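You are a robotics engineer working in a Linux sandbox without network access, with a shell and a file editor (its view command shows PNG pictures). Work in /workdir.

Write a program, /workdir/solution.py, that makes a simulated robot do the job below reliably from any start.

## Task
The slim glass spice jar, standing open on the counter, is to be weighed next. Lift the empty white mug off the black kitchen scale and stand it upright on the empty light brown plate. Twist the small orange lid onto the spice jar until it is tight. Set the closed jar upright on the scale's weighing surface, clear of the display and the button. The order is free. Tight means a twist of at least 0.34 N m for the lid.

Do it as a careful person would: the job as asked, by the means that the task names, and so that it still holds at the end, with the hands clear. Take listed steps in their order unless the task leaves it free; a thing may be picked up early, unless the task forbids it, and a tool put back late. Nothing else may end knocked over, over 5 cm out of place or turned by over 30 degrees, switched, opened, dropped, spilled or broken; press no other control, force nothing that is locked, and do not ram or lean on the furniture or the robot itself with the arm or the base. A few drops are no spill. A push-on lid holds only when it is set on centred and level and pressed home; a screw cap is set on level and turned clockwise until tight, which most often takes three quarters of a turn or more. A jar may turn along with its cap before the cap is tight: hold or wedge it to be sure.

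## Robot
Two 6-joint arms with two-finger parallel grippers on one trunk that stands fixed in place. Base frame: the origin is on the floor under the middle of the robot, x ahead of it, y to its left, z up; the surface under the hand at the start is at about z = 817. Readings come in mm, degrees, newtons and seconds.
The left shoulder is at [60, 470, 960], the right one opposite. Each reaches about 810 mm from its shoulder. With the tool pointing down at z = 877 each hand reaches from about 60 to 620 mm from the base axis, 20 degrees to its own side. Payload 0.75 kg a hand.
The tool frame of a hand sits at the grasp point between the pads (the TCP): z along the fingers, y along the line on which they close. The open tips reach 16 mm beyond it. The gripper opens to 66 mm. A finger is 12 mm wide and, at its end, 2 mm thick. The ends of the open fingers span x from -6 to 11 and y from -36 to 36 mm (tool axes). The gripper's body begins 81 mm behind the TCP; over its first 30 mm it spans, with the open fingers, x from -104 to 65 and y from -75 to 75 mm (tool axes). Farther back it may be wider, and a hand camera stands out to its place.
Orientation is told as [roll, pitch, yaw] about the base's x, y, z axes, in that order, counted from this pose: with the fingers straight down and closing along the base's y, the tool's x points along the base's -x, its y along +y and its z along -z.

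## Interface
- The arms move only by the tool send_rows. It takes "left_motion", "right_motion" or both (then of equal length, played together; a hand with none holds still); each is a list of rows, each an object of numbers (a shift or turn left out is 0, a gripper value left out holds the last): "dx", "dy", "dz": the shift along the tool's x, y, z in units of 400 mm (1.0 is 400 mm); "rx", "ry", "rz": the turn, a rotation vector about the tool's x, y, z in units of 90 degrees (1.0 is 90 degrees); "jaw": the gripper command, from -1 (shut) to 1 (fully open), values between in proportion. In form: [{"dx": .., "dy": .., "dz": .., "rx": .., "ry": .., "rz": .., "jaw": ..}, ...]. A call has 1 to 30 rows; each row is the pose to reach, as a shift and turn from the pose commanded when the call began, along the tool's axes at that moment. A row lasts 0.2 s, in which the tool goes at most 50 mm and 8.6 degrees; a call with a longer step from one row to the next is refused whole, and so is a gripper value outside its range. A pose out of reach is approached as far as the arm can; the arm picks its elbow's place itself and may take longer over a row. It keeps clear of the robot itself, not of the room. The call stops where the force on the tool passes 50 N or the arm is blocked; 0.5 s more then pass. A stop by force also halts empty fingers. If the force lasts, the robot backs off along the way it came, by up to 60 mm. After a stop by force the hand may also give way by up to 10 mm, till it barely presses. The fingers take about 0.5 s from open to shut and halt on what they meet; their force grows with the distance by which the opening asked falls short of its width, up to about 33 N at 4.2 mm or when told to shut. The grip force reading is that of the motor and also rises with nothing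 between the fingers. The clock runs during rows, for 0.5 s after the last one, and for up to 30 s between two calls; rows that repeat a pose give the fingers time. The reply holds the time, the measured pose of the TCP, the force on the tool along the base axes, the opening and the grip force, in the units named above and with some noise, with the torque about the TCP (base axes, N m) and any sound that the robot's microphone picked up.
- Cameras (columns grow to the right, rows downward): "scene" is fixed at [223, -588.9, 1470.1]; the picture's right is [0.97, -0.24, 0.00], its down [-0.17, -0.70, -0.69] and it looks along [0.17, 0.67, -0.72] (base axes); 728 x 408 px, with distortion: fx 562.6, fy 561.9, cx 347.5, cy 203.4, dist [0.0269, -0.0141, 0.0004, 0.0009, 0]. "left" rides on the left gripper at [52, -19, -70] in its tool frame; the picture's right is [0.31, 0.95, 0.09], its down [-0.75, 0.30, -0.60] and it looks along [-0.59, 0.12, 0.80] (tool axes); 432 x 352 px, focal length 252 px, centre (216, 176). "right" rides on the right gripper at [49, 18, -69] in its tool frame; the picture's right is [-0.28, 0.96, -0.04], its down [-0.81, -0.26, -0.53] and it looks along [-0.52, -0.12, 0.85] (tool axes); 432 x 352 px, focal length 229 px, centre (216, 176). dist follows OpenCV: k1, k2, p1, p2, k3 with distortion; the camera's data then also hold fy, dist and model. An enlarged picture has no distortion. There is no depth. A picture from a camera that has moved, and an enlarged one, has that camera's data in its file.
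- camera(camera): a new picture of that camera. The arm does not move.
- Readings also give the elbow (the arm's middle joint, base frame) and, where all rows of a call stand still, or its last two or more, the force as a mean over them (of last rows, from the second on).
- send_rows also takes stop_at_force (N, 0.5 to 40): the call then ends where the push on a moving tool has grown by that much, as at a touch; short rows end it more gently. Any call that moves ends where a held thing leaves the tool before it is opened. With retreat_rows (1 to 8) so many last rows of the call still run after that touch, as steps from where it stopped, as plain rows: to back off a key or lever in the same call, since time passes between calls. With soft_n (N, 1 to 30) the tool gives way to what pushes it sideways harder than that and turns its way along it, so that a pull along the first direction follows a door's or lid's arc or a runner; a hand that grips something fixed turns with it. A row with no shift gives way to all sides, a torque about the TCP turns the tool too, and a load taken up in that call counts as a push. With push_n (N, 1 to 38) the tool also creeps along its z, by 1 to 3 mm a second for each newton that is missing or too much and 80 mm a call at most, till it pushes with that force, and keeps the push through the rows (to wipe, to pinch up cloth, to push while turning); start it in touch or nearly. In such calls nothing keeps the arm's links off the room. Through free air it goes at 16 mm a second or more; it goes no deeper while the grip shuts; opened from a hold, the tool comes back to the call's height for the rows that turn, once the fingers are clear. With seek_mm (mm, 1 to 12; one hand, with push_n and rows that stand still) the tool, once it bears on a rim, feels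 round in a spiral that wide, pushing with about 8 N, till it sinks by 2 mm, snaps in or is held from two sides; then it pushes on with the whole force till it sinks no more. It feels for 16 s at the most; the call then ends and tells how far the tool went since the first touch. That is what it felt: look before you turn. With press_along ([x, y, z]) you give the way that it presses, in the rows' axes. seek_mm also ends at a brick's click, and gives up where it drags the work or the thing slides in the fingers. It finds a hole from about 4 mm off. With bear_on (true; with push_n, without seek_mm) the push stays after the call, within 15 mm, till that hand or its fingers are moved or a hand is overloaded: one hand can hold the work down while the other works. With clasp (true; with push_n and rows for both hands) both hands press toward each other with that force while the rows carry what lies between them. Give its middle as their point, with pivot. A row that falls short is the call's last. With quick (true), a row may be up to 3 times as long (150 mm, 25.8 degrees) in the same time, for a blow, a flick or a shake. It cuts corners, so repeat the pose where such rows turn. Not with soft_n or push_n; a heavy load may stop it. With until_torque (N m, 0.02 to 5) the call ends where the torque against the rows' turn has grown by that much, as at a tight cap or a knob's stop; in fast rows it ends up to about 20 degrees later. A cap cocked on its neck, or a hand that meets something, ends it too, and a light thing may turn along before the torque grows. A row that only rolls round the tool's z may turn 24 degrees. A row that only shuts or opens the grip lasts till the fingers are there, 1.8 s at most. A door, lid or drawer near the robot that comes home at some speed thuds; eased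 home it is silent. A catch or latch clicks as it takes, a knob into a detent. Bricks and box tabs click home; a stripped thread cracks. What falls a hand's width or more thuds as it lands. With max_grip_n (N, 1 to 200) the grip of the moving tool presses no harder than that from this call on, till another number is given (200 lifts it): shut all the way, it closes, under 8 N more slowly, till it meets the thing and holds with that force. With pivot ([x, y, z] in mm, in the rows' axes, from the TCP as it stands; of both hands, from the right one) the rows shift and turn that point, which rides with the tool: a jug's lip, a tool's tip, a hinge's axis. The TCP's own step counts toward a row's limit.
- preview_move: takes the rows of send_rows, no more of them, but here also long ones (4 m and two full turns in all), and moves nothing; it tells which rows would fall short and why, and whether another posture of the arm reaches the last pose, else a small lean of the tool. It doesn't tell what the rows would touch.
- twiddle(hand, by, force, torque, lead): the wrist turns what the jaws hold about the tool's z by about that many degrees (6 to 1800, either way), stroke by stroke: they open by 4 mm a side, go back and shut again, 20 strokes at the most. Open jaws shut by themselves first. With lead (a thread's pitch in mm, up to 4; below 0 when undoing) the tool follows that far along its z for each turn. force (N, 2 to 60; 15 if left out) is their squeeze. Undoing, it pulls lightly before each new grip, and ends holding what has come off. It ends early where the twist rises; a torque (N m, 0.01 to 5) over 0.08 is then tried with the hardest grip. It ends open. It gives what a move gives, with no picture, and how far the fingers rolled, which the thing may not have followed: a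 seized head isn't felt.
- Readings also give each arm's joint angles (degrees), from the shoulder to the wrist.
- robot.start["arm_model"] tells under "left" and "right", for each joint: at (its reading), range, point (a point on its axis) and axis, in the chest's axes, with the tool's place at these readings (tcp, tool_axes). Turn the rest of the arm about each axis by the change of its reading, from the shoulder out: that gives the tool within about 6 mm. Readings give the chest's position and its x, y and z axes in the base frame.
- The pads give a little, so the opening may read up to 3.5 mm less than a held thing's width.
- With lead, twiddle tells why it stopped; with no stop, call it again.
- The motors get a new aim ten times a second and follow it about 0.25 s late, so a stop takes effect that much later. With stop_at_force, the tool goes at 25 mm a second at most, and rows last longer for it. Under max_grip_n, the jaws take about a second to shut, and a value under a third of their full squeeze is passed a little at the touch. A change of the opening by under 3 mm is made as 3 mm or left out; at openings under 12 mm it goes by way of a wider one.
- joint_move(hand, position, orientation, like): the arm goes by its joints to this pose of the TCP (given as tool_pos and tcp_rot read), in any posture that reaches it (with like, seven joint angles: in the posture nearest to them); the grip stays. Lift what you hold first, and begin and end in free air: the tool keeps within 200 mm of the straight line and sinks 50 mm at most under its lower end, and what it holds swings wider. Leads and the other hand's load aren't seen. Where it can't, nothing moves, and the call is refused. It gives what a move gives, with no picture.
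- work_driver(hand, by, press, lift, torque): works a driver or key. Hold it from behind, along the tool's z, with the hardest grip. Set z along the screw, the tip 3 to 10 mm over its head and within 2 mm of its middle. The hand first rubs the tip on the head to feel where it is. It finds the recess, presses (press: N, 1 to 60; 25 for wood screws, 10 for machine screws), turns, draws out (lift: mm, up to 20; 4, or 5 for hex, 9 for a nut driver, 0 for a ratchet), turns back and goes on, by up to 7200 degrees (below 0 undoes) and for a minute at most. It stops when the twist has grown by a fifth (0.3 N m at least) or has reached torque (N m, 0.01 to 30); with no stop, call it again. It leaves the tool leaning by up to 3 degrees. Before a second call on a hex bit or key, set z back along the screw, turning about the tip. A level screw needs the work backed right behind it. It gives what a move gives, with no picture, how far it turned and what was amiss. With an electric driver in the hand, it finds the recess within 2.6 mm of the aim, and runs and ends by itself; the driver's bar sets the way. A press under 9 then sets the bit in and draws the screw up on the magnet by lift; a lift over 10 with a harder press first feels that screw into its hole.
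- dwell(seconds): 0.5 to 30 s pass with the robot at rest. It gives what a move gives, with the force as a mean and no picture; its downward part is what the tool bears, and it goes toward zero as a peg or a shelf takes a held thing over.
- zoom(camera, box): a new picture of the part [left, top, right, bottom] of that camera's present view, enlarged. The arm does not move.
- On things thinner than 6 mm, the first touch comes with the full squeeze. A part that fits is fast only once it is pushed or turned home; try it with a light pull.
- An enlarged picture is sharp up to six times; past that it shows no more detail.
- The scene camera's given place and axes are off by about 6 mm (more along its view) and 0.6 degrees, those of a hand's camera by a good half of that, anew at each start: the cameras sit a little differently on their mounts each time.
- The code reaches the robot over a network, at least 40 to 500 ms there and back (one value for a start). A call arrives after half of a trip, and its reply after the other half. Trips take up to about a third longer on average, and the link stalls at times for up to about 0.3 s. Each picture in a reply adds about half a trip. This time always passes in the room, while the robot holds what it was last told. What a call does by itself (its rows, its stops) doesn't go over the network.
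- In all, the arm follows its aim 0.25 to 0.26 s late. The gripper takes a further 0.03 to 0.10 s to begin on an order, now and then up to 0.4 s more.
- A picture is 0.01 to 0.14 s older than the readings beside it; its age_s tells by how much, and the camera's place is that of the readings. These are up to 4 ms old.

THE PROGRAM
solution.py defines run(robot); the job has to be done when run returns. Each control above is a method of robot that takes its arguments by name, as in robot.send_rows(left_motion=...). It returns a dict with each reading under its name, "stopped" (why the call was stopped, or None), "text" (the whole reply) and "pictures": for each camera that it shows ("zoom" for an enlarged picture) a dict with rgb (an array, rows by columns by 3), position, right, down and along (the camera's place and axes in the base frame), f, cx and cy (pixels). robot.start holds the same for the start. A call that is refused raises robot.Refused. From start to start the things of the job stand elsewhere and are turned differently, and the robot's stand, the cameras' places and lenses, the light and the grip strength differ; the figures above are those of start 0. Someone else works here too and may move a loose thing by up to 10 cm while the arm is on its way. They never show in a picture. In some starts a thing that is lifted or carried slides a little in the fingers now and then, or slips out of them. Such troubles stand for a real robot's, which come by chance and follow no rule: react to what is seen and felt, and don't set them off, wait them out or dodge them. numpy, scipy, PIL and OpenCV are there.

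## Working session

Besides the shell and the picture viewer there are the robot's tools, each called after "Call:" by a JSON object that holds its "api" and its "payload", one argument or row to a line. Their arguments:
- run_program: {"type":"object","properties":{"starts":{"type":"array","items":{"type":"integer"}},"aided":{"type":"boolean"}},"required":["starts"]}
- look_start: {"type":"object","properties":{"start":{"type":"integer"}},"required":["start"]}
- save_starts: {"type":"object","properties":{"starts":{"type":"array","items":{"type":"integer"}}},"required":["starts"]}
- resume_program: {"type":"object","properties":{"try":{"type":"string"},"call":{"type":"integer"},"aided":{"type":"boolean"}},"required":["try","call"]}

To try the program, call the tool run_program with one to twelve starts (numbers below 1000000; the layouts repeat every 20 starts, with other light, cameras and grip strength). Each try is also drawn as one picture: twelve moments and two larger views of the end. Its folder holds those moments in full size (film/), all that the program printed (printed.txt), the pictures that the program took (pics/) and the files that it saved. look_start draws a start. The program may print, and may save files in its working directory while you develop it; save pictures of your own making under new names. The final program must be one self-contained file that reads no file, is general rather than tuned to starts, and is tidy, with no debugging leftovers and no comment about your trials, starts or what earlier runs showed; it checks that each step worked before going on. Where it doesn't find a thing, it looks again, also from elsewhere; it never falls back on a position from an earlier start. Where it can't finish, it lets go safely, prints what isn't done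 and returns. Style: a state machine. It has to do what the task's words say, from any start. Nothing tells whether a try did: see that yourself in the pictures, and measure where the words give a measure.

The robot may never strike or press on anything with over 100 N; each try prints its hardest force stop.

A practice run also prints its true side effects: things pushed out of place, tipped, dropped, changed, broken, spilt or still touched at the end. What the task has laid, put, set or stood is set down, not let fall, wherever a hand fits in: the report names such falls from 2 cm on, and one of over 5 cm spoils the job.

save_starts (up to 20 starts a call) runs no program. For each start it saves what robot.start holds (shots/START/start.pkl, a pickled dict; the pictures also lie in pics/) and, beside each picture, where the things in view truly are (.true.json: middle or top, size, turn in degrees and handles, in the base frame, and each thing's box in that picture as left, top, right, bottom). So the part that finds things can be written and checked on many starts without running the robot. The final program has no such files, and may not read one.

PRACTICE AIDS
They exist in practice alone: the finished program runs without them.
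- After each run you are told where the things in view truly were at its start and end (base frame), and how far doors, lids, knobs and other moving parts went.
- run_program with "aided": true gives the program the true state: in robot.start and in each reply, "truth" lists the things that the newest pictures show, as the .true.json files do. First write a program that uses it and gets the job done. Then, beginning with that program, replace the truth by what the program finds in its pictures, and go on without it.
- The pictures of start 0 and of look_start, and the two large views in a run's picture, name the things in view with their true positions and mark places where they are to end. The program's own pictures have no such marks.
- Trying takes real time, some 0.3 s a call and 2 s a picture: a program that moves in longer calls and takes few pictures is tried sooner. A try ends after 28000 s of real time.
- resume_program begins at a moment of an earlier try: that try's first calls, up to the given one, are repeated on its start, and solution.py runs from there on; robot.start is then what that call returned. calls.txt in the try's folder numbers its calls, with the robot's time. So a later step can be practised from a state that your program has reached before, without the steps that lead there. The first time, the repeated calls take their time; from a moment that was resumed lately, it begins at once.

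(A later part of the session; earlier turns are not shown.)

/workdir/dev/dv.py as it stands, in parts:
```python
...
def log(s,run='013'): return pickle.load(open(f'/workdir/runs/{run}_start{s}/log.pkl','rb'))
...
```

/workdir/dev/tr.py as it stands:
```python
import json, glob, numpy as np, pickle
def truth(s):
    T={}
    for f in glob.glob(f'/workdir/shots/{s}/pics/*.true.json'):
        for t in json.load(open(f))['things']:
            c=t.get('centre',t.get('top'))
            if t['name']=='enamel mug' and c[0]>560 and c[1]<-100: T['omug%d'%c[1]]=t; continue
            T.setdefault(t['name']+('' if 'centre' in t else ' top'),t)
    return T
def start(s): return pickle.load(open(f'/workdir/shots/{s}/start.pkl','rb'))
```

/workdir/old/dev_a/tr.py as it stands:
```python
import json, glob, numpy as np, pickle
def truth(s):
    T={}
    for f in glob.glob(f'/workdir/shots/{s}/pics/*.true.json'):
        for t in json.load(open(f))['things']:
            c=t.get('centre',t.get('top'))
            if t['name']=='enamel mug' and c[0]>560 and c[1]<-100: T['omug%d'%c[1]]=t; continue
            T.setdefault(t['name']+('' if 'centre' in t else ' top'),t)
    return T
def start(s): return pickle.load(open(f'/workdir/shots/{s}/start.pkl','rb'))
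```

Call:
{"api": "run_program", "payload": {
  "starts": [43,49,50,51,53,54,55,56,57,59],
  "aided": true
}}

```text
start 43: the program ran to its end; ended at 289 s after 228 calls; force stops 0; side effects: none; picture: runs/018_start43/film.png
truly, at the start (base frame, mm): enamel mug middle [442.0, -50.0, 885.0], turned 75.0 degrees; plate top [533.0, 205.0, 836.0], turned -117.0 degrees; spice jar middle [330.0, -174.0, 877.0], turned -164.0 degrees; kitchen scale middle [421.0, -60.0, 836.0], turned -105.0 degrees; kitchen scale tare button middle [323.0, -91.0, 846.0], slid to -0.0 (shut 0.0, open 2.0); plate middle [533.0, 205.0, 839.0], turned -117.0 degrees; lid middle [433.0, -245.0, 836.0], turned 125.0 degrees; teaspoon middle [587.0, -174.0, 834.0], turned 45.0 degrees; enamel mug middle [601.0, -295.0, 867.0], turned 146.0 degrees; toaster cancel button middle [704.0, -112.0, 865.0], slid to -0.0 (shut 0.0, open 2.0); enamel mug middle [597.0, -420.0, 867.0], turned -144.0 degrees; toaster browning dial middle [696.0, -172.0, 865.0], turned to 100.0 degrees (shut 0.0, open 250.0)
truly, at the end (base frame, mm): enamel mug middle [545.0, 223.0, 876.0], turned 76.0 degrees; plate top [536.0, 204.0, 836.0], turned -117.0 degrees; spice jar middle [439.0, -66.0, 895.0], turned -165.0 degrees; kitchen scale pan top [438.0, -65.0, 845.0], turned -105.0 degrees; kitchen scale tare button middle [323.0, -91.0, 846.0], slid to -0.0 (shut 0.0, open 2.0); lid middle [439.0, -66.0, 940.0], turned -152.0 degrees; dish brush middle [306.0, -671.0, 847.0], turned 75.0 degrees; plate middle [536.0, 204.0, 839.0], turned -117.0 degrees; kitchen scale middle [421.0, -60.0, 836.0], turned -105.0 degrees; enamel mug middle [601.0, -295.0, 867.0], turned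 146.0 degrees; enamel mug middle [597.0, -420.0, 867.0], turned -144.0 degrees; teaspoon middle [587.0, -174.0, 834.0], turned 45.0 degrees
truly, parts that move: kitchen scale tare button slides from 0 (shut) to 2 (open) mm: -0 at the start, -0 to -0 on the way, -0 at the end; toaster cancel button slides from 0 (shut) to 2 (open) mm: -0 at the start, -0 to -0 on the way, -0 at the end; toaster browning dial turns from 0 (shut) to 250 (open) degrees: 100 at the start, 100 to 100 on the way, 100 at the end; toaster lever slides from 0 (shut) to 76 (open) mm: -0 at the start, -0 to -0 on the way, -0 at the end; kettle switch turns from 0 (shut) to 14 (open) degrees: 0 at the start, 0 to 0 on the way, 0 at the end; kettle lid turns from 0 (shut) to 82 (open) degrees: -0 at the start, -0 to -0 on the way, -0 at the end; timer dial turns from 0 (shut) to 355 (open) degrees: 0 at the start, 0 to 0 on the way, 0 at the end; utensil drawer slides from 0 (shut) to 380 (open) mm: 0 at the start, 0 to 0 on the way, 0 at the end
The job is done.

start 49: the program ran to its end; ended at 274 s after 240 calls; force stops 0; side effects: none; picture: runs/018_start49/film.png
truly, at the start (base frame, mm): enamel mug middle [444.0, 27.0, 880.0], turned 84.0 degrees; plate top [373.0, 296.0, 831.0], turned 170.0 degrees; spice jar middle [392.0, -138.0, 872.0], turned -1.0 degrees; kitchen scale tare button middle [334.0, -33.0, 841.0], slid to -0.0 (shut 0.0, open 2.0); kitchen scale middle [425.0, 14.0, 831.0], turned -96.0 degrees; lid middle [543.0, -134.0, 831.0], turned 52.0 degrees; plate middle [373.0, 296.0, 834.0], turned 170.0 degrees; teaspoon middle [637.0, -61.0, 829.0], turned 151.0 degrees; enamel mug middle [645.0, -236.0, 862.0], turned 153.0 degrees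; toaster browning dial middle [726.0, -102.0, 860.0], turned to 100.0 degrees (shut 0.0, open 250.0); enamel mug middle [656.0, -360.0, 862.0], turned -137.0 degrees; toaster cancel button middle [727.0, -42.0, 860.0], slid to -0.0 (shut 0.0, open 2.0); utensil drawer middle [546.0, -171.0, 638.0], slid to 0.0 (shut 0.0, open 380.0)
truly, at the end (base frame, mm): enamel mug middle [375.0, 304.0, 871.0], turned 82.0 degrees; spice jar middle [444.0, 10.0, 890.0], turned -6.0 degrees; kitchen scale pan top [443.0, 12.0, 840.0], turned -96.0 degrees; plate middle [375.0, 294.0, 834.0], turned 170.0 degrees; kitchen scale tare button middle [334.0, -33.0, 841.0], slid to -0.0 (shut 0.0, open 2.0); lid middle [444.0, 10.0, 935.0], turned -142.0 degrees; dish brush middle [409.0, -660.0, 842.0], turned 94.0 degrees; kitchen scale middle [425.0, 14.0, 831.0], turned -96.0 degrees; enamel mug middle [656.0, -360.0, 862.0], turned -137.0 degrees
truly, parts that move: kitchen scale tare button slides from 0 (shut) to 2 (open) mm: -0 at the start, -0 to -0 on the way, -0 at the end; toaster browning dial turns from 0 (shut) to 250 (open) degrees: 100 at the start, 100 to 100 on the way, 100 at the end; toaster cancel button slides from 0 (shut) to 2 (open) mm: -0 at the start, -0 to -0 on the way, -0 at the end; utensil drawer slides from 0 (shut) to 380 (open) mm: 0 at the start, 0 to 0 on the way, 0 at the end; toaster lever slides from 0 (shut) to 76 (open) mm: -0 at the start, -0 to -0 on the way, -0 at the end; kettle switch turns from 0 (shut) to 14 (open) degrees: 0 at the start, 0 to 0 on the way, 0 at the end; timer dial turns from 0 (shut) to 355 (open) degrees: 0 at the start, 0 to 0 on the way, 0 at the end
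The job is done.

start 50: the program ran to its end; ended at 351 s after 250 calls; force stops 0; side effects: none; picture: runs/018_start50/film.png
truly, at the start (base frame, mm): enamel mug middle [451.0, 85.0, 878.0], turned 87.0 degrees; plate top [408.0, 315.0, 829.0], turned -149.0 degrees; spice jar middle [341.0, -67.0, 870.0], turned -127.0 degrees; kitchen scale tare button middle [343.0, 20.0, 839.0], slid to -0.0 (shut 0.0, open 2.0); kitchen scale middle [432.0, 70.0, 829.0], turned -93.0 degrees; plate middle [408.0, 315.0, 832.0], turned -149.0 degrees; lid middle [521.0, -152.0, 829.0], turned 55.0 degrees; teaspoon middle [600.0, 39.0, 827.0], turned 117.0 degrees; enamel mug middle [639.0, -156.0, 860.0], turned 154.0 degrees
truly, at the end (base frame, mm): enamel mug middle [412.0, 323.0, 869.0], turned 84.0 degrees; spice jar middle [448.0, 70.0, 888.0], turned -138.0 degrees; kitchen scale pan top [450.0, 70.0, 838.0], turned -93.0 degrees; plate middle [408.0, 315.0, 832.0], turned -149.0 degrees; lid middle [448.0, 70.0, 933.0], turned 92.0 degrees; dish brush middle [395.0, -605.0, 840.0], turned 98.0 degrees; kitchen scale middle [432.0, 70.0, 829.0], turned -93.0 degrees; kitchen scale tare button middle [343.0, 20.0, 839.0], slid to -0.0 (shut 0.0, open 2.0); measuring jug middle [595.0, 556.0, 893.0], turned -134.0 degrees; enamel mug middle [653.0, -281.0, 860.0], turned -136.0 degrees
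truly, parts that move: kitchen scale tare button slides from 0 (shut) to 2 (open) mm: -0 at the start, -0 to -0 on the way, -0 at the end; toaster browning dial turns from 0 (shut) to 250 (open) degrees: 100 at the start, 100 to 100 on the way, 100 at the end; toaster cancel button slides from 0 (shut) to 2 (open) mm: -0 at the start, -0 to -0 on the way, -0 at the end; utensil drawer slides from 0 (shut) to 380 (open) mm: 0 at the start, 0 to 0 on the way, 0 at the end; kettle switch turns from 0 (shut) to 14 (open) degrees: 0 at the start, 0 to 0 on the way, 0 at the end; timer dial turns from 0 (shut) to 355 (open) degrees: 0 at the start, 0 to 0 on the way, 0 at the end; toaster lever slides from 0 (shut) to 76 (open) mm: -0 at the start, -0 to -0 on the way, -0 at the end; kettle lid turns from 0 (shut) to 82 (open) degrees: -0 at the start, -0 to -0 on the way, -0 at the end
The job is done.

start 51: the program ran to its end; ended at 427 s after 384 calls; force stops 0; side effects: none; picture: runs/018_start51/film.png
truly, at the start (base frame, mm): enamel mug middle [475.0, -1.0, 886.0], turned 88.0 degrees; plate top [524.0, 223.0, 837.0], turned 93.0 degrees; spice jar middle [365.0, -150.0, 878.0], turned 104.0 degrees; kitchen scale tare button middle [369.0, -68.0, 847.0], slid to -0.0 (shut 0.0, open 2.0); kitchen scale middle [456.0, -16.0, 837.0], turned -92.0 degrees; lid middle [552.0, -210.0, 837.0], turned 62.0 degrees; tea towel middle [25.0, 768.0, 957.0], its own corners [[171.0, 779.0, 839.0], [-113.0, 785.0, 844.0], [-110.0, 759.0, 846.0], [165.0, 751.0, 850.0]], 7% lying open; slice of bread middle [715.0, 696.0, 844.0]; side plate middle [712.0, 693.0, 838.0], turned -92.0 degrees; enamel mug middle [664.0, -246.0, 868.0], turned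 148.0 degrees; measuring jug middle [696.0, 465.0, 901.0], turned -119.0 degrees
truly, at the end (base frame, mm): enamel mug middle [509.0, 9.0, 886.0], turned 85.0 degrees; plate top [524.0, 223.0, 837.0], turned 93.0 degrees; spice jar middle [365.0, -150.0, 878.0], turned 104.0 degrees; kitchen scale pan top [474.0, -16.0, 846.0], turned -92.0 degrees; dish brush middle [381.0, -622.0, 848.0], turned 100.0 degrees; plate middle [524.0, 223.0, 840.0], turned 93.0 degrees; kitchen scale tare button middle [369.0, -68.0, 847.0], slid to -0.0 (shut 0.0, open 2.0); lid middle [552.0, -210.0, 837.0], turned 62.0 degrees; kitchen scale middle [456.0, -16.0, 837.0], turned -92.0 degrees
truly, parts that move: kitchen scale tare button slides from 0 (shut) to 2 (open) mm: -0 at the start, -0 to -0 on the way, -0 at the end; toaster browning dial turns from 0 (shut) to 250 (open) degrees: 100 at the start, 100 to 100 on the way, 100 at the end; toaster cancel button slides from 0 (shut) to 2 (open) mm: -0 at the start, -0 to -0 on the way, -0 at the end; utensil drawer slides from 0 (shut) to 380 (open) mm: 0 at the start, 0 to 0 on the way, 0 at the end; toaster lever slides from 0 (shut) to 76 (open) mm: -0 at the start, -0 to -0 on the way, -0 at the end; kettle switch turns from 0 (shut) to 14 (open) degrees: 0 at the start, 0 to 0 on the way, 0 at the end
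place_mug: the mug does not stay up
place_mug: the mug does not stay up
place_mug: the mug does not stay up
place_mug: the mug does not stay up
Not done: stand the mug on the plate; twist the lid on tight; set the jar on the scale

start 53: the program ran to its end; ended at 254 s after 195 calls; force stops 0; side effects: none; picture: runs/018_start53/film.png
truly, at the start (base frame, mm): enamel mug middle [466.0, 47.0, 888.0], turned 75.0 degrees; plate top [500.0, 259.0, 839.0], turned 79.0 degrees; spice jar middle [364.0, -116.0, 880.0], turned -159.0 degrees; lid middle [452.0, -133.0, 839.0], turned 92.0 degrees; kitchen scale tare button middle [347.0, 7.0, 849.0], slid to -0.0 (shut 0.0, open 2.0); kitchen scale middle [445.0, 37.0, 839.0], turned -105.0 degrees; enamel mug middle [629.0, -224.0, 870.0], turned 149.0 degrees; teaspoon middle [613.0, -76.0, 837.0], turned 108.0 degrees; enamel mug middle [631.0, -349.0, 870.0], turned -141.0 degrees; plate middle [500.0, 259.0, 842.0], turned 79.0 degrees; toaster browning dial middle [719.0, -96.0, 868.0], turned to 100.0 degrees (shut 0.0, open 250.0); toaster cancel button middle [724.0, -36.0, 868.0], slid to -0.0 (shut 0.0, open 2.0); utensil drawer middle [535.0, -153.0, 646.0], slid to 0.0 (shut 0.0, open 380.0)
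truly, at the end (base frame, mm): enamel mug middle [501.0, 273.0, 879.0], turned 78.0 degrees; spice jar middle [461.0, 29.0, 898.0], turned -160.0 degrees; kitchen scale pan top [462.0, 32.0, 848.0], turned -105.0 degrees; plate middle [500.0, 259.0, 842.0], turned 79.0 degrees; dish brush middle [353.0, -654.0, 850.0], turned 102.0 degrees; lid middle [461.0, 29.0, 942.0], turned -135.0 degrees; kitchen scale tare button middle [347.0, 7.0, 849.0], slid to -0.0 (shut 0.0, open 2.0); kitchen scale middle [445.0, 37.0, 839.0], turned -105.0 degrees; enamel mug middle [631.0, -349.0, 870.0], turned -141.0 degrees; enamel mug middle [629.0, -224.0, 870.0], turned 149.0 degrees
truly, parts that move: kitchen scale tare button slides from 0 (shut) to 2 (open) mm: -0 at the start, -0 to -0 on the way, -0 at the end; toaster browning dial turns from 0 (shut) to 250 (open) degrees: 100 at the start, 100 to 100 on the way, 100 at the end; toaster cancel button slides from 0 (shut) to 2 (open) mm: -0 at the start, -0 to -0 on the way, -0 at the end; utensil drawer slides from 0 (shut) to 380 (open) mm: 0 at the start, 0 to 0 on the way, 0 at the end; toaster lever slides from 0 (shut) to 76 (open) mm: -0 at the start, -0 to -0 on the way, -0 at the end; kettle switch turns from 0 (shut) to 14 (open) degrees: 0 at the start, 0 to 0 on the way, 0 at the end; timer dial turns from 0 (shut) to 355 (open) degrees: 0 at the start, 0 to 0 on the way, 0 at the end; right hob knob turns from 0 (shut) to 175 (open) degrees: 0 at the start, 0 to 0 on the way, 0 at the end
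The job is done.

start 54: the program ran to its end; ended at 273 s after 251 calls; force stops 0; side effects: none; picture: runs/018_start54/film.png
truly, at the start (base frame, mm): enamel mug middle [408.0, -35.0, 887.0], turned 85.0 degrees; plate top [366.0, 180.0, 838.0], turned 79.0 degrees; spice jar middle [278.0, -186.0, 879.0], turned -40.0 degrees; kitchen scale tare button middle [298.0, -95.0, 849.0], slid to -0.0 (shut 0.0, open 2.0); kitchen scale middle [389.0, -49.0, 838.0], turned -95.0 degrees; plate middle [366.0, 180.0, 841.0], turned 79.0 degrees; lid middle [444.0, -256.0, 838.0], turned 55.0 degrees; teaspoon middle [548.0, -79.0, 837.0], turned 79.0 degrees; enamel mug middle [577.0, -288.0, 869.0], turned 148.0 degrees; enamel mug middle [576.0, -413.0, 869.0], turned -142.0 degrees
truly, at the end (base frame, mm): enamel mug middle [377.0, 196.0, 878.0], turned 78.0 degrees; plate top [367.0, 179.0, 838.0], turned 79.0 degrees; spice jar middle [404.0, -53.0, 897.0], turned -40.0 degrees; kitchen scale pan top [407.0, -50.0, 847.0], turned -95.0 degrees; plate middle [367.0, 179.0, 841.0], turned 79.0 degrees; kitchen scale tare button middle [298.0, -95.0, 849.0], slid to -0.0 (shut 0.0, open 2.0); lid middle [404.0, -53.0, 942.0], turned 164.0 degrees; enamel mug middle [577.0, -288.0, 869.0], turned 148.0 degrees; enamel mug middle [576.0, -413.0, 869.0], turned -142.0 degrees; kitchen scale middle [389.0, -49.0, 838.0], turned -95.0 degrees; measuring jug middle [592.0, 435.0, 902.0], turned -124.0 degrees
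truly, parts that move: kitchen scale tare button slides from 0 (shut) to 2 (open) mm: -0 at the start, -0 to -0 on the way, -0 at the end; toaster browning dial turns from 0 (shut) to 250 (open) degrees: 100 at the start, 100 to 100 on the way, 100 at the end; toaster cancel button slides from 0 (shut) to 2 (open) mm: -0 at the start, -0 to -0 on the way, -0 at the end; toaster lever slides from 0 (shut) to 76 (open) mm: -0 at the start, -0 to -0 on the way, -0 at the end; kettle switch turns from 0 (shut) to 14 (open) degrees: 0 at the start, 0 to 0 on the way, 0 at the end; utensil drawer slides from 0 (shut) to 380 (open) mm: 0 at the start, 0 to 0 on the way, 0 at the end; timer dial turns from 0 (shut) to 355 (open) degrees: 0 at the start, 0 to 0 on the way, 0 at the end; right hob knob turns from 0 (shut) to 175 (open) degrees: 0 at the start, 0 to 0 on the way, 0 at the end
The job is done.

start 55: the program ran to its end; ended at 279 s after 211 calls; force stops 0; side effects: none; picture: runs/018_start55/film.png
truly, at the start (base frame, mm): enamel mug middle [478.0, -5.0, 887.0], turned 90.0 degrees; plate top [527.0, 235.0, 838.0], turned 13.0 degrees; spice jar middle [349.0, -147.0, 879.0], turned 119.0 degrees; kitchen scale tare button middle [374.0, -74.0, 848.0], slid to -0.0 (shut 0.0, open 2.0); lid middle [445.0, -191.0, 838.0], turned 83.0 degrees; kitchen scale middle [460.0, -20.0, 838.0], turned -90.0 degrees; plate middle [527.0, 235.0, 841.0], turned 13.0 degrees; enamel mug middle [639.0, -252.0, 869.0], turned 146.0 degrees; teaspoon middle [651.0, -70.0, 836.0], turned 76.0 degrees; enamel mug middle [634.0, -377.0, 869.0], turned -144.0 degrees
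truly, at the end (base frame, mm): enamel mug middle [525.0, 250.0, 878.0], turned 93.0 degrees; spice jar middle [476.0, -27.0, 897.0], turned 119.0 degrees; kitchen scale pan top [478.0, -20.0, 847.0], turned -90.0 degrees; kitchen scale tare button middle [374.0, -74.0, 848.0], slid to -0.0 (shut 0.0, open 2.0); plate middle [529.0, 233.0, 841.0], turned 13.0 degrees; dish brush middle [349.0, -691.0, 849.0], turned 85.0 degrees; lid middle [476.0, -27.0, 942.0], turned 157.0 degrees; enamel mug middle [634.0, -377.0, 869.0], turned -144.0 degrees; kitchen scale middle [460.0, -20.0, 838.0], turned -90.0 degrees; enamel mug middle [639.0, -252.0, 869.0], turned 146.0 degrees
truly, parts that move: kitchen scale tare button slides from 0 (shut) to 2 (open) mm: -0 at the start, -0 to -0 on the way, -0 at the end; toaster browning dial turns from 0 (shut) to 250 (open) degrees: 100 at the start, 100 to 100 on the way, 100 at the end; toaster cancel button slides from 0 (shut) to 2 (open) mm: -0 at the start, -0 to -0 on the way, -0 at the end; utensil drawer slides from 0 (shut) to 380 (open) mm: 0 at the start, 0 to 0 on the way, 0 at the end; toaster lever slides from 0 (shut) to 76 (open) mm: -0 at the start, -0 to -0 on the way, -0 at the end; kettle switch turns from 0 (shut) to 14 (open) degrees: 0 at the start, 0 to 0 on the way, 0 at the end; timer dial turns from 0 (shut) to 355 (open) degrees: 0 at the start, 0 to 0 on the way, 0 at the end
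The job is done.

start 56: the program ran to its end; ended at 428 s after 357 calls; force stops 0; side effects: none; picture: runs/018_start56/film.png
truly, at the start (base frame, mm): enamel mug middle [448.0, -2.0, 878.0], turned 85.0 degrees; plate top [422.0, 193.0, 829.0], turned -76.0 degrees; spice jar middle [347.0, -152.0, 870.0], turned 86.0 degrees; kitchen scale tare button middle [338.0, -63.0, 839.0], slid to -0.0 (shut 0.0, open 2.0); kitchen scale middle [429.0, -16.0, 829.0], turned -95.0 degrees; plate middle [422.0, 193.0, 832.0], turned -76.0 degrees; lid middle [499.0, -267.0, 829.0], turned 64.0 degrees; teaspoon middle [622.0, -124.0, 827.0], turned 93.0 degrees; enamel mug middle [607.0, -289.0, 860.0], turned 146.0 degrees
truly, at the end (base frame, mm): enamel mug middle [429.0, 208.0, 869.0], turned 84.0 degrees; plate top [422.0, 193.0, 829.0], turned -76.0 degrees; spice jar middle [448.0, -18.0, 888.0], turned 69.0 degrees; kitchen scale pan top [447.0, -17.0, 838.0], turned -95.0 degrees; plate middle [422.0, 193.0, 832.0], turned -76.0 degrees; kitchen scale tare button middle [338.0, -63.0, 839.0], slid to -0.0 (shut 0.0, open 2.0); lid middle [448.0, -18.0, 933.0], turned 150.0 degrees; enamel mug middle [603.0, -414.0, 860.0], turned -144.0 degrees; enamel mug middle [607.0, -289.0, 860.0], turned 146.0 degrees; measuring jug middle [628.0, 441.0, 893.0], turned -41.0 degrees; kitchen scale middle [429.0, -16.0, 829.0], turned -95.0 degrees
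truly, parts that move: kitchen scale tare button slides from 0 (shut) to 2 (open) mm: -0 at the start, -0 to -0 on the way, -0 at the end; toaster browning dial turns from 0 (shut) to 250 (open) degrees: 100 at the start, 100 to 100 on the way, 100 at the end; toaster cancel button slides from 0 (shut) to 2 (open) mm: -0 at the start, -0 to -0 on the way, -0 at the end; toaster lever slides from 0 (shut) to 76 (open) mm: -0 at the start, -0 to -0 on the way, -0 at the end; kettle switch turns from 0 (shut) to 14 (open) degrees: 0 at the start, 0 to 0 on the way, 0 at the end; utensil drawer slides from 0 (shut) to 380 (open) mm: 0 at the start, 0 to 0 on the way, 0 at the end; timer dial turns from 0 (shut) to 355 (open) degrees: 0 at the start, 0 to 0 on the way, 0 at the end
The job is done.

start 57: the program ran to its end; ended at 256 s after 202 calls; force stops 0; side effects: none; picture: runs/018_start57/film.png
truly, at the start (base frame, mm): enamel mug middle [422.0, 37.0, 881.0], turned 87.0 degrees; plate top [476.0, 295.0, 832.0], turned 97.0 degrees; spice jar middle [393.0, -100.0, 873.0], turned 177.0 degrees; lid middle [501.0, -141.0, 832.0], turned 148.0 degrees; kitchen scale tare button middle [315.0, -28.0, 842.0], slid to -0.0 (shut 0.0, open 2.0); kitchen scale middle [404.0, 23.0, 832.0], turned -93.0 degrees; enamel mug middle [620.0, -196.0, 863.0], turned 156.0 degrees; plate middle [476.0, 295.0, 835.0], turned 97.0 degrees; teaspoon middle [587.0, -61.0, 830.0], turned 96.0 degrees; enamel mug middle [637.0, -320.0, 863.0], turned -134.0 degrees; toaster browning dial middle [693.0, -58.0, 861.0], turned to 100.0 degrees (shut 0.0, open 250.0); toaster cancel button middle [691.0, 2.0, 861.0], slid to -0.0 (shut 0.0, open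 2.0)
truly, at the end (base frame, mm): enamel mug middle [484.0, 309.0, 872.0], turned 83.0 degrees; spice jar middle [421.0, 20.0, 891.0], turned 177.0 degrees; kitchen scale pan top [422.0, 22.0, 841.0], turned -93.0 degrees; plate middle [478.0, 294.0, 835.0], turned 97.0 degrees; lid middle [421.0, 20.0, 935.0], turned -50.0 degrees; measuring jug middle [493.0, 558.0, 895.0], turned -119.0 degrees; kitchen scale tare button middle [315.0, -28.0, 842.0], slid to -0.0 (shut 0.0, open 2.0); dish brush middle [389.0, -664.0, 843.0], turned 93.0 degrees; kitchen scale middle [404.0, 23.0, 832.0], turned -93.0 degrees; enamel mug middle [637.0, -320.0, 863.0], turned -134.0 degrees; enamel mug middle [620.0, -196.0, 863.0], turned 156.0 degrees
truly, parts that move: kitchen scale tare button slides from 0 (shut) to 2 (open) mm: -0 at the start, -0 to -0 on the way, -0 at the end; toaster browning dial turns from 0 (shut) to 250 (open) degrees: 100 at the start, 100 to 100 on the way, 100 at the end; toaster cancel button slides from 0 (shut) to 2 (open) mm: -0 at the start, -0 to -0 on the way, -0 at the end; toaster lever slides from 0 (shut) to 76 (open) mm: -0 at the start, -0 to -0 on the way, -0 at the end; kettle switch turns from 0 (shut) to 14 (open) degrees: 0 at the start, 0 to 0 on the way, 0 at the end; timer dial turns from 0 (shut) to 355 (open) degrees: 0 at the start, 0 to 0 on the way, 0 at the end
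The job is done.

start 59: the program ran to its end; ended at 266 s after 212 calls; force stops 0; side effects: none; picture: runs/018_start59/film.png
truly, at the start (base frame, mm): enamel mug middle [484.0, 37.0, 880.0], turned 81.0 degrees; plate top [568.0, 295.0, 830.0], turned -177.0 degrees; spice jar middle [402.0, -110.0, 872.0], turned 75.0 degrees; lid middle [485.0, -116.0, 831.0], turned 62.0 degrees; kitchen scale tare button middle [370.0, -16.0, 841.0], slid to -0.0 (shut 0.0, open 2.0); kitchen scale middle [464.0, 25.0, 831.0], turned -99.0 degrees; enamel mug middle [658.0, -212.0, 862.0], turned 147.0 degrees; enamel mug middle [657.0, -337.0, 862.0], turned -143.0 degrees; teaspoon middle [651.0, -49.0, 829.0], turned 34.0 degrees; dish brush middle [356.0, -605.0, 841.0], turned 90.0 degrees; toaster browning dial middle [751.0, -87.0, 860.0], turned to 100.0 degrees (shut 0.0, open 250.0); utensil drawer middle [566.0, -138.0, 638.0], slid to 0.0 (shut 0.0, open 380.0); plate middle [568.0, 295.0, 833.0], turned -177.0 degrees
truly, at the end (base frame, mm): enamel mug middle [572.0, 310.0, 870.0], turned 82.0 degrees; plate top [568.0, 295.0, 830.0], turned -177.0 degrees; spice jar middle [481.0, 22.0, 890.0], turned 77.0 degrees; kitchen scale pan top [481.0, 22.0, 840.0], turned -99.0 degrees; dish brush middle [356.0, -605.0, 841.0], turned 90.0 degrees; plate middle [568.0, 295.0, 833.0], turned -177.0 degrees; kitchen scale tare button middle [370.0, -16.0, 841.0], slid to -0.0 (shut 0.0, open 2.0); lid middle [481.0, 22.0, 934.0], turned 169.0 degrees; kitchen scale middle [464.0, 25.0, 831.0], turned -99.0 degrees; enamel mug middle [657.0, -337.0, 862.0], turned -143.0 degrees
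truly, parts that move: kitchen scale tare button slides from 0 (shut) to 2 (open) mm: -0 at the start, -0 to -0 on the way, -0 at the end; toaster browning dial turns from 0 (shut) to 250 (open) degrees: 100 at the start, 100 to 100 on the way, 100 at the end; utensil drawer slides from 0 (shut) to 380 (open) mm: 0 at the start, 0 to 0 on the way, 0 at the end; toaster cancel button slides from 0 (shut) to 2 (open) mm: -0 at the start, -0 to -0 on the way, -0 at the end; kettle switch turns from 0 (shut) to 14 (open) degrees: 0 at the start, 0 to 0 on the way, 0 at the end; toaster lever slides from 0 (shut) to 76 (open) mm: -0 at the start, -0 to -0 on the way, -0 at the end; timer dial turns from 0 (shut) to 355 (open) degrees: 0 at the start, 0 to 0 on the way, 0 at the end
The job is done.
```

```bash
cd /workdir; head -48 runs/018_start51/show.txt | cut -c1-170; head -44 runs/018_start51/trim.txt | cut -d' ' -f1-6 | tr '\n' '|'
```

```text
1   look scene mug69 plate91 scale70 lid78 jar49
2   look scene mug70 scale72 lid83 jar54
3   look scene mug71 scale69 lid67 jar59
4   look scene mug53 plate81 scale51
7   look right mug61 scale64 jar63
9   look right mug76 plate77 scale58 lid83
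11   look right lid85 jar61
14   look left mug53 scale73 lid81 jar60
16   look left plate81
18   look left mug74 plate77 scale64 lid80
18 == survey t39 m[ 1.6  3.3 -1.6] j[ 1.2  1.9 -1.6] l[ 2.9  3.1 -1.6]
20   look left mug77 lid71
29   look left mug77 lid82
47   grip left 5.0 32.9
47 == take_mug t70 m[ 4.6  2.1 -2.2] j[ 1.6  1.9 -2.2] l[ 2.8  2.4 -2.2]
54   watch mug q94 sh25 w 5.0 low 37 tilt 1 true 34 3 [-2.  3.]
64   watch mug q95 sh25 w 5.0 low 31 tilt 1 true 29 2 [-2.  3.]
74   watch mug q96 sh24 w 5.0 low 28 tilt 1 true 25 2 [-2.  3.]
84   watch mug q95 sh24 w 4.8 low 30 tilt 1 true 28 2 [-2.  3.]
94   watch mug q94 sh25 w 4.8 low 31 tilt 1 true 28 2 [-3.  3.]
104   watch mug q96 sh24 w 4.8 low 30 tilt 1 true 27 2 [-2.  3.]
112   lower 2.525433528215558 2.1/1 2.4/2 2.5/19
116 == recover t140 m[-4.7  0.1 -2.2] j[ 1.6  1.9 -2.2] l[ 2.8  2.4 -2.2]
120   look scene mug64 plate89 scale72 lid79 jar49
122   look left mug74 lid73
130   look left mug78 lid79
147   grip left 3.8 32.7
147 == take_mug t176 m[ 1.   2.4 -2.2] j[ 1.5  2.1 -2.2] l[ 2.7  2.6 -2.2]
150   watch mug q92 sh29 w 3.8 low 36 tilt 1 true 36 2 [2. 3.]
160   watch mug q90 sh30 w 3.7 low 27 tilt 1 true 27 2 [0. 3.]
170   watch mug q94 sh28 w 3.7 low 28 tilt 1 true 28 2 [1. 3.]
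180   watch mug q95 sh28 w 3.7 low 29 tilt 1 true 29 2 [1. 3.]
190   watch mug q91 sh29 w 3.7 low 31 tilt 1 true 31 2 [1. 2.]
198   lower -0.005474486597677242 0.0/2 0.1/0 -0.0/9
202 == recover t232 m[-0.7 -1.  -2.2] j[ 1.5  2.1 -2.2] l[ 2.7  2.6 -2.2]
206   look scene mug62 plate89 scale72 lid79 jar49
208   look left mug78 lid72
218   look left mug76 lid80
229   grip left 4.3 32.6
229 == take_mug t264 m[ 4.1  3.2 -4.9] j[ 1.2  2.3 -1.9] l[ 2.3  2.9 -1.9]
231   watch mug q94 sh24 w 4.3 low 39 tilt 0 true 36 2 [-2.  2.]
240   watch mug q93 sh25 w 4.3 low 35 tilt 0 true 32 2 [-4.  3.]
250   watch mug q95 sh25 w 4.3 low 27 tilt 1 true 24 2 [-4.  3.]
260   watch mug q97 sh24 w 4.2 low 30 tilt 0 true 27 1 [-4.  3.]
270   watch mug q94 sh23 w 4.2 low 29 tilt 1 true 27 1 [-4.  3.]
280   watch mug q92 sh25 w 4.2 low 28 tilt 1 true 26 2 [-3.  3.]
288   lower 2.5683778587150528 2.2/3 2.6/3 2.6/4
292 == recover t327 m[-6.1  1.1 -1.9] j[ 1.2  2.3 -1.9] l[ 2.3  2.9 -1.9]
21 l 3.0 2.5 2.5 -10.3|22 l 3.0 1.9 1.3 -10.1|23 l 3.0 0.8 1.5 -11.5|24 l 3.0 1.0 1.8 -9.9|25 l 3.0 0.5 2.7 -8.0|26 l 3.0 1.4 1.2 -4.1|27 l 3.0 -0.0 2.5 -9.5|28 l 3.0 0.9 1.8 -3.6|30 l 3.0 0.4 1.0 -7.7|31 l 3.0 -0.0 1.7 -8.9|32 l 3.0 -0.7 0.7 -9.5|33 l 3.0 0.4 2.2 -9.3|34 l 3.0 1.3 2.6 -8.4|35 l 3.0 2.1 1.2 -5.4|36 l 3.0 2.1 1.9 -7.0|37 l 3.0 1.9 2.0 -7.1|39 l 2.5 0.8 1.6 -9.3|40 l 2.5 0.6 1.2 -9.1|41 l 2.5 1.5 1.8 -9.0|42 l 2.5 1.0 3.2 -9.4|43 l 2.5 0.9 2.6 -6.6|44 l 2.5 1.6 0.5 -3.5|45 l 2.5 -0.4 1.9 -9.2|46 l 2.5 0.3 0.3 -4.1|48 l 3.0 -1.0 2.9 -13.0|49 l 3.0 -1.0 2.9 -13.0|50 l 3.0 -0.8 2.9 -11.5|51 l 3.0 -0.8 2.9 -11.4|52 l 3.0 -0.1 2.5 -4.4|53 l 3.0 1.7 0.8 -3.2|55 l 3.0 0.5 1.3 -12.1|56 l 3.0 -0.2 2.7 -9.0|57 l 3.0 1.1 1.1 -7.6|58 l 3.0 1.2 1.1 -7.6|59 l 3.0 1.2 1.1 -7.6|60 l 3.0 1.2 1.1 -7.6|61 l 3.0 1.2 1.1 -7.6|62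 l 3.0 1.2 1.1 -7.6|65 l 3.0 0.4 1.1 -11.4|66 l 3.0 -0.7 2.9 -12.0|67 l 3.0 1.5 0.6 -6.7|68 l 3.0 0.7 1.0 -10.3|69 l 3.0 -0.3 2.0 -10.5|70 l 3.0 0.1 2.1 -10.4|
```

```bash
cd /workdir/dev; cat an23.py; python3 an23.py ../runs/018_start51 19 38 | cut -c1-150; sed -n '1,16p' ../runs/018_start51/trim.txt | cut -d' ' -f1,7-
```

```text
from dv import *
np.set_printoptions(precision=2)
print(np.array([[*start(s)['left_tcp_rot'],*start(s)['right_tcp_rot']] for s in range(40)]).mean(0),np.array([[*start(s)['left_tcp_rot'],*start(s)['right_tcp_rot']] for s in range(40)]).std(0))
print([start(s)['left_joint angles'] for s in (0,20,1)],[start(s)['left_ft_force'] for s in (0,20,1)])
f=f'/workdir/runs/{sys.argv[1]}/log.pkl'; a0,a1=map(int,sys.argv[2:4])
L=pickle.load(open(f,'rb')); R=Replay(L); A={k:Arm(R,k) for k in('left','right')}; Q={k:A[k].joints() for k in A}
for i,(n,kw,r) in enumerate(L):
    if n!='send_rows': continue
    sd='left' if 'left_motion' in kw else 'right'; a=A[sd]; R.reading=r; p0,m0=a.aim
    row=kw[sd+'_motion'][-1]; a.aim=(p0+m0@[row[k]*400 for k in('dx','dy','dz')],m0@turn([row[k]*90 for k in('rx','ry','rz')]))
    q=a.joints(); dq=q-Q[sd]; Q[sd]=q; J=a.forward(q)[2]; tau=J[:3].T@r[sd+'_ft_force']*57.3/1000+J[3:].T@r[sd+'_torque']
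    if a0<=i<=a1: print(i,sd[0],'dq',dq,'lead',a.lead(),'tau',tau)
print(a.slack(q))
[ 0.6   0.46 -0.04 -0.52  0.45  0.03] [0.3  0.23 0.06 0.12 0.12 0.06]
[[52.1, 18.3, 0.0, 68.7, 0.0, 93.8, 52.1], [60.2, 15.2, 0.0, 67.7, 0.0, 97.9, 60.1], [51.2, 13.5, 0.0, 80.2, 0.0, 87.0, 51.1]] [[0.2, 0.6, 0.1], [-0.4
19 l dq [  2.67   3.47   7.81  -0.79 -35.81   3.72] lead [-0.19 -0.58  0.91  1.32 -1.2  -0.41] tau [-0.42 -3.03 -2.7  -0.08 -0.84  0.03]
21 l dq [  3.38  11.96 -13.71  -1.81   2.02   3.97] lead [ 0.11 -0.91  0.22  1.14 -0.58 -0.11] tau [-0.54  1.67  5.2  -0.1   3.98 -0.05]
22 l dq [ 0.13 -0.08  0.2  -0.1  -0.4   0.18] lead [-0.03 -2.97  0.88  1.44 -0.59 -0.3 ] tau [-0.71 -1.35 -5.33 -0.26 -4.14  0.01]
23 l dq [-0.03  0.02  0.15  0.36  0.11  0.08] lead [-0.29 -3.32  1.01  1.38 -0.65 -0.19] tau [ 0.33 -0.92 -5.96 -0.08 -5.07 -0.06]
24 l dq [-0.12 -0.58  0.89  0.29 -0.94  0.05] lead [-0.34 -3.07  0.12  1.4  -0.01 -0.18] tau [ 0.9  -0.75 -6.54  0.03 -5.4  -0.08]
25 l dq [-0.01 -0.06 -0.34  0.    0.7   0.06] lead [-0.33 -3.17 -0.23  1.49 -0.24 -0.2 ] tau [-0.11  5.08  3.4  -0.06  0.72 -0.08]
26 l dq [-0.04  0.06 -0.75  0.19  0.27  0.12] lead [-0.3  -3.2   0.2   1.3  -0.53 -0.24] tau [ 0.    4.56  3.39 -0.01  0.96 -0.06]
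27 l dq [-0.08 -0.02  0.93  0.38 -0.44  0.05] lead [-0.22 -3.14  0.41  0.92 -0.23 -0.17] tau [ 1.06 -1.13 -6.56  0.12 -5.28 -0.02]
28 l dq [-0.   -0.05 -0.96 -0.08  0.71 -0.1 ] lead [-0.22 -3.1   0.42  0.87 -0.93 -0.01] tau [ 0.62  2.9   1.06  0.27 -0.17  0.04]
30 l dq [ 0.03  0.98 -0.03 -0.04 -0.95 -0.55] lead [ 0.17 -0.4  -0.06  1.04 -0.22 -0.24] tau [-0.92 -2.45 -0.96 -0.37  0.38 -0.02]
31 l dq [ 0.12  0.08  0.   -0.45  0.25  0.06] lead [ 0.02 -3.44  0.4   1.26 -0.52 -0.18] tau [-0.62  4.74  3.01 -0.02  0.54  0.03]
32 l dq [ 0.14  0.04  0.07 -0.13 -0.19  0.29] lead [-0.12 -3.46  0.68  1.62 -0.46 -0.41] tau [ 0.1  -1.03 -6.45 -0.13 -5.27 -0.04]
33 l dq [-0.32 -0.18  0.29  0.55 -0.15 -0.  ] lead [-0.27 -3.26  0.44  1.07 -0.24 -0.12] tau [ 0.25  0.39 -4.24 -0.08 -4.08 -0.03]
34 l dq [ 0.01 -0.02 -0.11 -0.33  0.06  0.34] lead [-0.27 -3.28  0.14  1.12 -0.46 -0.45] tau [ 0.27  3.36  0.94  0.2  -0.51  0.07]
35 l dq [-0.02  0.04 -0.53  0.12  0.08  0.27] lead [-0.25 -3.3   0.35  1.27 -0.48 -0.39] tau [ 0.3   5.3   4.    0.04  1.21 -0.08]
36 l dq [ 0.   -0.11  0.5  -0.16 -0.38  0.37] lead [-0.25 -3.14  0.46  1.43 -0.01 -0.49] tau [ 0.42 -1.47 -6.55  0.1  -5.24  0.02]
37 l dq [-0.    0.02 -0.05  0.04  0.12 -0.93] lead [-0.25 -3.23  0.1   1.38 -0.31 -0.65] tau [0.32 3.92 2.17 0.18 0.12 0.05]
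38 l dq [-0.03 -0.05 -0.05  0.25 -0.42 -0.06] lead [-0.22 -3.17 -0.07  1.14  0.01 -0.36] tau [ 0.8   1.51 -1.97  0.15 -2.5   0.01]
[[-0.15 -0.38 -0.3  -0.1  -0.2  -0.1 ]
 [ 0.15  0.3   0.3   0.1   0.1   0.1 ]]
21 0.0 0.0 0.0 0.0 0.0 0.0 0.0 0.0 0.0 0.0 0.0 0.0
22 0.0 -0.3 0.0 0.0 -0.19 0.0 0.0 0.0 0.21 0.3 0.0 0.0
23 -0.17 -0.6 0.0 0.0 -0.19 0.0 0.0 0.0 0.32 0.6 0.0 0.0
24 -0.19 -0.7 0.0 0.0 0.11 0.0 0.0 0.0 0.32 0.7 0.0 0.0
25 -0.19 -0.7 -0.28 0.0 0.11 0.0 0.0 0.0 0.32 0.7 -0.11 0.0
26 -0.19 -0.7 -0.03 0.0 0.11 0.0 0.0 0.0 0.32 0.7 -0.11 0.0
27 -0.19 -0.7 -0.03 0.0 0.12 0.0 0.0 0.0 0.02 0.7 -0.11 0.0
28 -0.19 -0.7 0.24 0.0 0.12 0.0 0.0 0.0 0.02 0.7 -0.11 0.0
30 -0.19 -0.7 0.24 0.0 0.12 0.0 0.0 0.0 0.02 0.7 -0.11 0.0
31 -0.19 -0.7 0.24 0.0 0.12 0.0 0.0 0.0 0.02 0.7 -0.11 0.0
32 -0.19 -0.7 0.24 0.0 -0.01 0.0 0.0 0.0 0.02 0.7 -0.11 0.0
33 -0.14 -0.7 0.24 0.0 -0.01 0.0 0.0 0.0 0.02 0.7 -0.11 0.0
34 -0.14 -0.7 -0.06 0.0 -0.01 0.0 0.0 0.0 0.02 0.7 -0.11 0.0
35 -0.14 -0.7 0.13 0.0 -0.01 0.0 0.0 0.0 0.02 0.7 -0.11 0.0
36 -0.14 -0.7 0.13 0.0 -0.01 0.0 0.0 0.0 -0.14 0.7 -0.11 0.0
37 -0.14 -0.7 -0.1 0.0 -0.01 -0.3 0.0 0.0 -0.14 0.7 -0.11 0.0
```

```bash
cd /workdir/dev; python3 - <<'EOF'
from dv import *
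L=log(51,'018')
for i in [0,5,6,12,13,15,17,19,21,22,23,24,25,26,27,28,46,47,48,49,57,58,59,60]:
    n,kw,r=L[i]
    if 'left_tool_pos' in r: print(i,r['t'],r['left_tool_pos'],r['left_tcp_rot'],r['left_ft_force'],r['left_torque'],r['left_joint angles'])
print(L[24][2]['text'][:600])
EOF
```

```text
0 0.0 [362.0, 674.6, 1050.1] [-1.1, 1.8, 0.0] [-0.7, 0.2, 0.0] [-0.01, 0.01, 0.01] [-34.0, 2.4, 0.0, 89.0, -0.1, 90.7, -34.0]
5 17.0 [257.5, 331.5, 1045.7] [1.0, 0.0, -29.6] [-8.2, 7.3, -5.4] [0.15, 0.32, -0.02] [35.8, -22.1, 0.0, 115.0, -1.0, 87.3, 6.2]
6 21.9 [257.5, 330.4, 1045.1] [1.0, 0.0, -29.8] [-7.6, 6.5, -5.0] [0.16, 0.32, -0.03] [36.1, -22.0, 0.0, 115.0, -1.0, 87.2, 6.3]
12 30.1 [257.5, 330.3, 1045.1] [1.0, 0.0, -29.8] [-7.1, 6.9, -5.6] [0.16, 0.36, -0.02] [36.1, -22.0, 0.0, 115.0, -1.0, 87.2, 6.3]
13 33.2 [320.2, 29.2, 1037.2] [0.7, 1.2, -70.0] [-13.4, 25.2, -11.5] [-0.29, -0.11, -0.01] [59.8, 35.7, 0.0, 41.2, -0.9, 104.2, -10.5]
15 36.4 [383.2, 276.0, 1041.6] [0.9, 0.0, -10.6] [15.0, -9.7, 5.4] [0.24, 0.25, -0.06] [31.4, 3.7, 0.0, 89.1, -0.8, 87.6, 20.8]
17 38.7 [379.4, 119.7, 1040.8] [1.0, 0.1, -50.2] [-14.1, 15.2, -9.1] [-0.26, -0.2, 0.02] [48.0, 23.9, 0.0, 60.4, -1.0, 95.9, -2.3]
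19 40.6 [426.2, 30.6, 988.7] [1.3, -24.5, -50.1] [2.7, -2.1, 5.9] [0.14, 0.22, 0.0] [50.7, 27.3, 0.0, 68.3, -1.8, 60.0, 1.5]
21 42.6 [430.8, -23.6, 953.0] [1.5, -24.4, -50.0] [-12.1, 17.7, -2.7] [-0.1, -0.12, -0.05] [54.1, 39.2, 0.0, 54.6, -3.6, 62.0, 5.4]
22 43.6 [430.2, -24.8, 953.2] [1.5, -24.7, -50.0] [14.9, -18.0, 2.4] [0.2, 0.22, 0.0] [54.2, 39.2, 0.0, 54.6, -3.7, 61.7, 5.5]
23 44.7 [429.1, -24.5, 951.8] [1.1, -24.4, -49.7] [15.9, -22.1, 1.1] [0.02, -0.05, -0.04] [54.2, 39.2, 0.0, 54.8, -3.3, 61.7, 5.6]
24 45.7 [429.3, -24.2, 953.4] [0.7, -25.0, -49.4] [17.5, -25.8, 1.5] [0.37, 0.14, -0.02] [54.1, 38.7, 0.0, 55.7, -3.1, 60.9, 5.8]
25 46.7 [428.8, -23.3, 955.3] [0.7, -24.7, -49.3] [-0.9, 1.7, -8.8] [-0.23, -0.28, -0.07] [54.1, 38.7, 0.0, 55.2, -3.1, 61.7, 5.8]
26 47.8 [429.7, -24.8, 959.2] [0.4, -25.1, -49.0] [-2.0, 2.8, -7.9] [-0.22, -0.25, -0.05] [54.1, 38.7, 0.0, 54.6, -2.9, 61.9, 5.9]
27 48.8 [428.3, -23.5, 953.8] [0.0, -24.6, -48.7] [16.5, -25.1, 2.1] [0.34, 0.13, 0.04] [54.0, 38.6, 0.0, 55.5, -2.5, 61.5, 5.9]
28 49.8 [429.2, -24.2, 959.7] [0.1, -24.9, -48.8] [1.7, -4.0, -4.3] [0.16, 0.2, 0.02] [54.0, 38.6, 0.0, 54.5, -2.6, 62.1, 5.9]
46 69.2 [445.9, -45.5, 904.8] [0.8, -25.5, -50.1] [21.2, -27.0, 0.5] [0.3, 0.21, 0.04] [53.9, 47.2, 0.0, 49.5, -2.8, 58.0, 4.9]
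47 70.2 [445.6, -45.9, 904.9] [0.6, -25.5, -50.0] [16.0, -22.3, -0.8] [0.19, 0.11, -0.04] [53.9, 47.2, 0.0, 49.5, -2.7, 58.0, 4.9]
48 71.8 [444.7, -43.0, 911.9] [1.1, -24.4, -50.4] [-0.3, 0.7, -11.1] [-0.29, -0.22, 0.02] [53.9, 47.2, 0.0, 47.9, -3.0, 60.7, 4.6]
49 72.9 [444.7, -43.0, 911.9] [1.1, -24.4, -50.4] [-0.6, 0.6, -10.4] [-0.23, -0.18, -0.02] [53.9, 47.2, 0.0, 47.9, -3.0, 60.7, 4.6]
57 81.2 [459.0, -18.6, 916.0] [0.9, -24.9, -49.7] [16.6, -22.4, 1.0] [0.19, 0.35, 0.02] [51.2, 43.4, 0.0, 54.3, -1.8, 57.6, 2.3]
58 82.2 [459.1, -18.6, 916.0] [0.9, -24.9, -49.7] [14.2, -18.2, -0.7] [0.2, 0.34, 0.01] [51.2, 43.4, 0.0, 54.3, -1.8, 57.5, 2.3]
59 83.2 [459.1, -18.6, 916.0] [0.9, -24.9, -49.7] [14.9, -18.1, -0.8] [0.21, 0.33, 0.03] [51.2, 43.4, 0.0, 54.3, -1.8, 57.5, 2.3]
60 84.2 [459.1, -18.6, 916.0] [0.9, -24.9, -49.7] [14.0, -18.1, -1.1] [0.23, 0.33, 0.04] [51.2, 43.4, 0.0, 54.3, -1.8, 57.5, 2.3]
t: 45.7
left_tool_pos: [429.3, -24.2, 953.4]
left_tcp_rot: [0.7, -25.0, -49.4]
left_ft_force: [17.5, -25.8, 1.5]
left_torque: [0.37, 0.14, -0.02]
left_grip_width: 65.9
left_grasp_force: 0.1
left_joint angles: [54.1, 38.7, 0.0, 55.7, -3.1, 60.9, 5.8]
left_elbow: [197.1, 280.1, 1156.9]
right_tool_pos: [261.4, -344.7, 1043.2]
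right_tcp_rot: [-1.8, 0.4, 33.7]
right_ft_force: [9.2, 7.4, 2.3]
right_torque: [0.28, -0.34, -0.03]
right_grip_width: 65.9
right_grasp_force: 0.0
right_joint angles: [33.5, -22.7, 0.0, 115.9, -1.8, 87.3, -0.2]
right_elbow: [9.0, -504.2, 1260.0]
left joints allow a turn about
```

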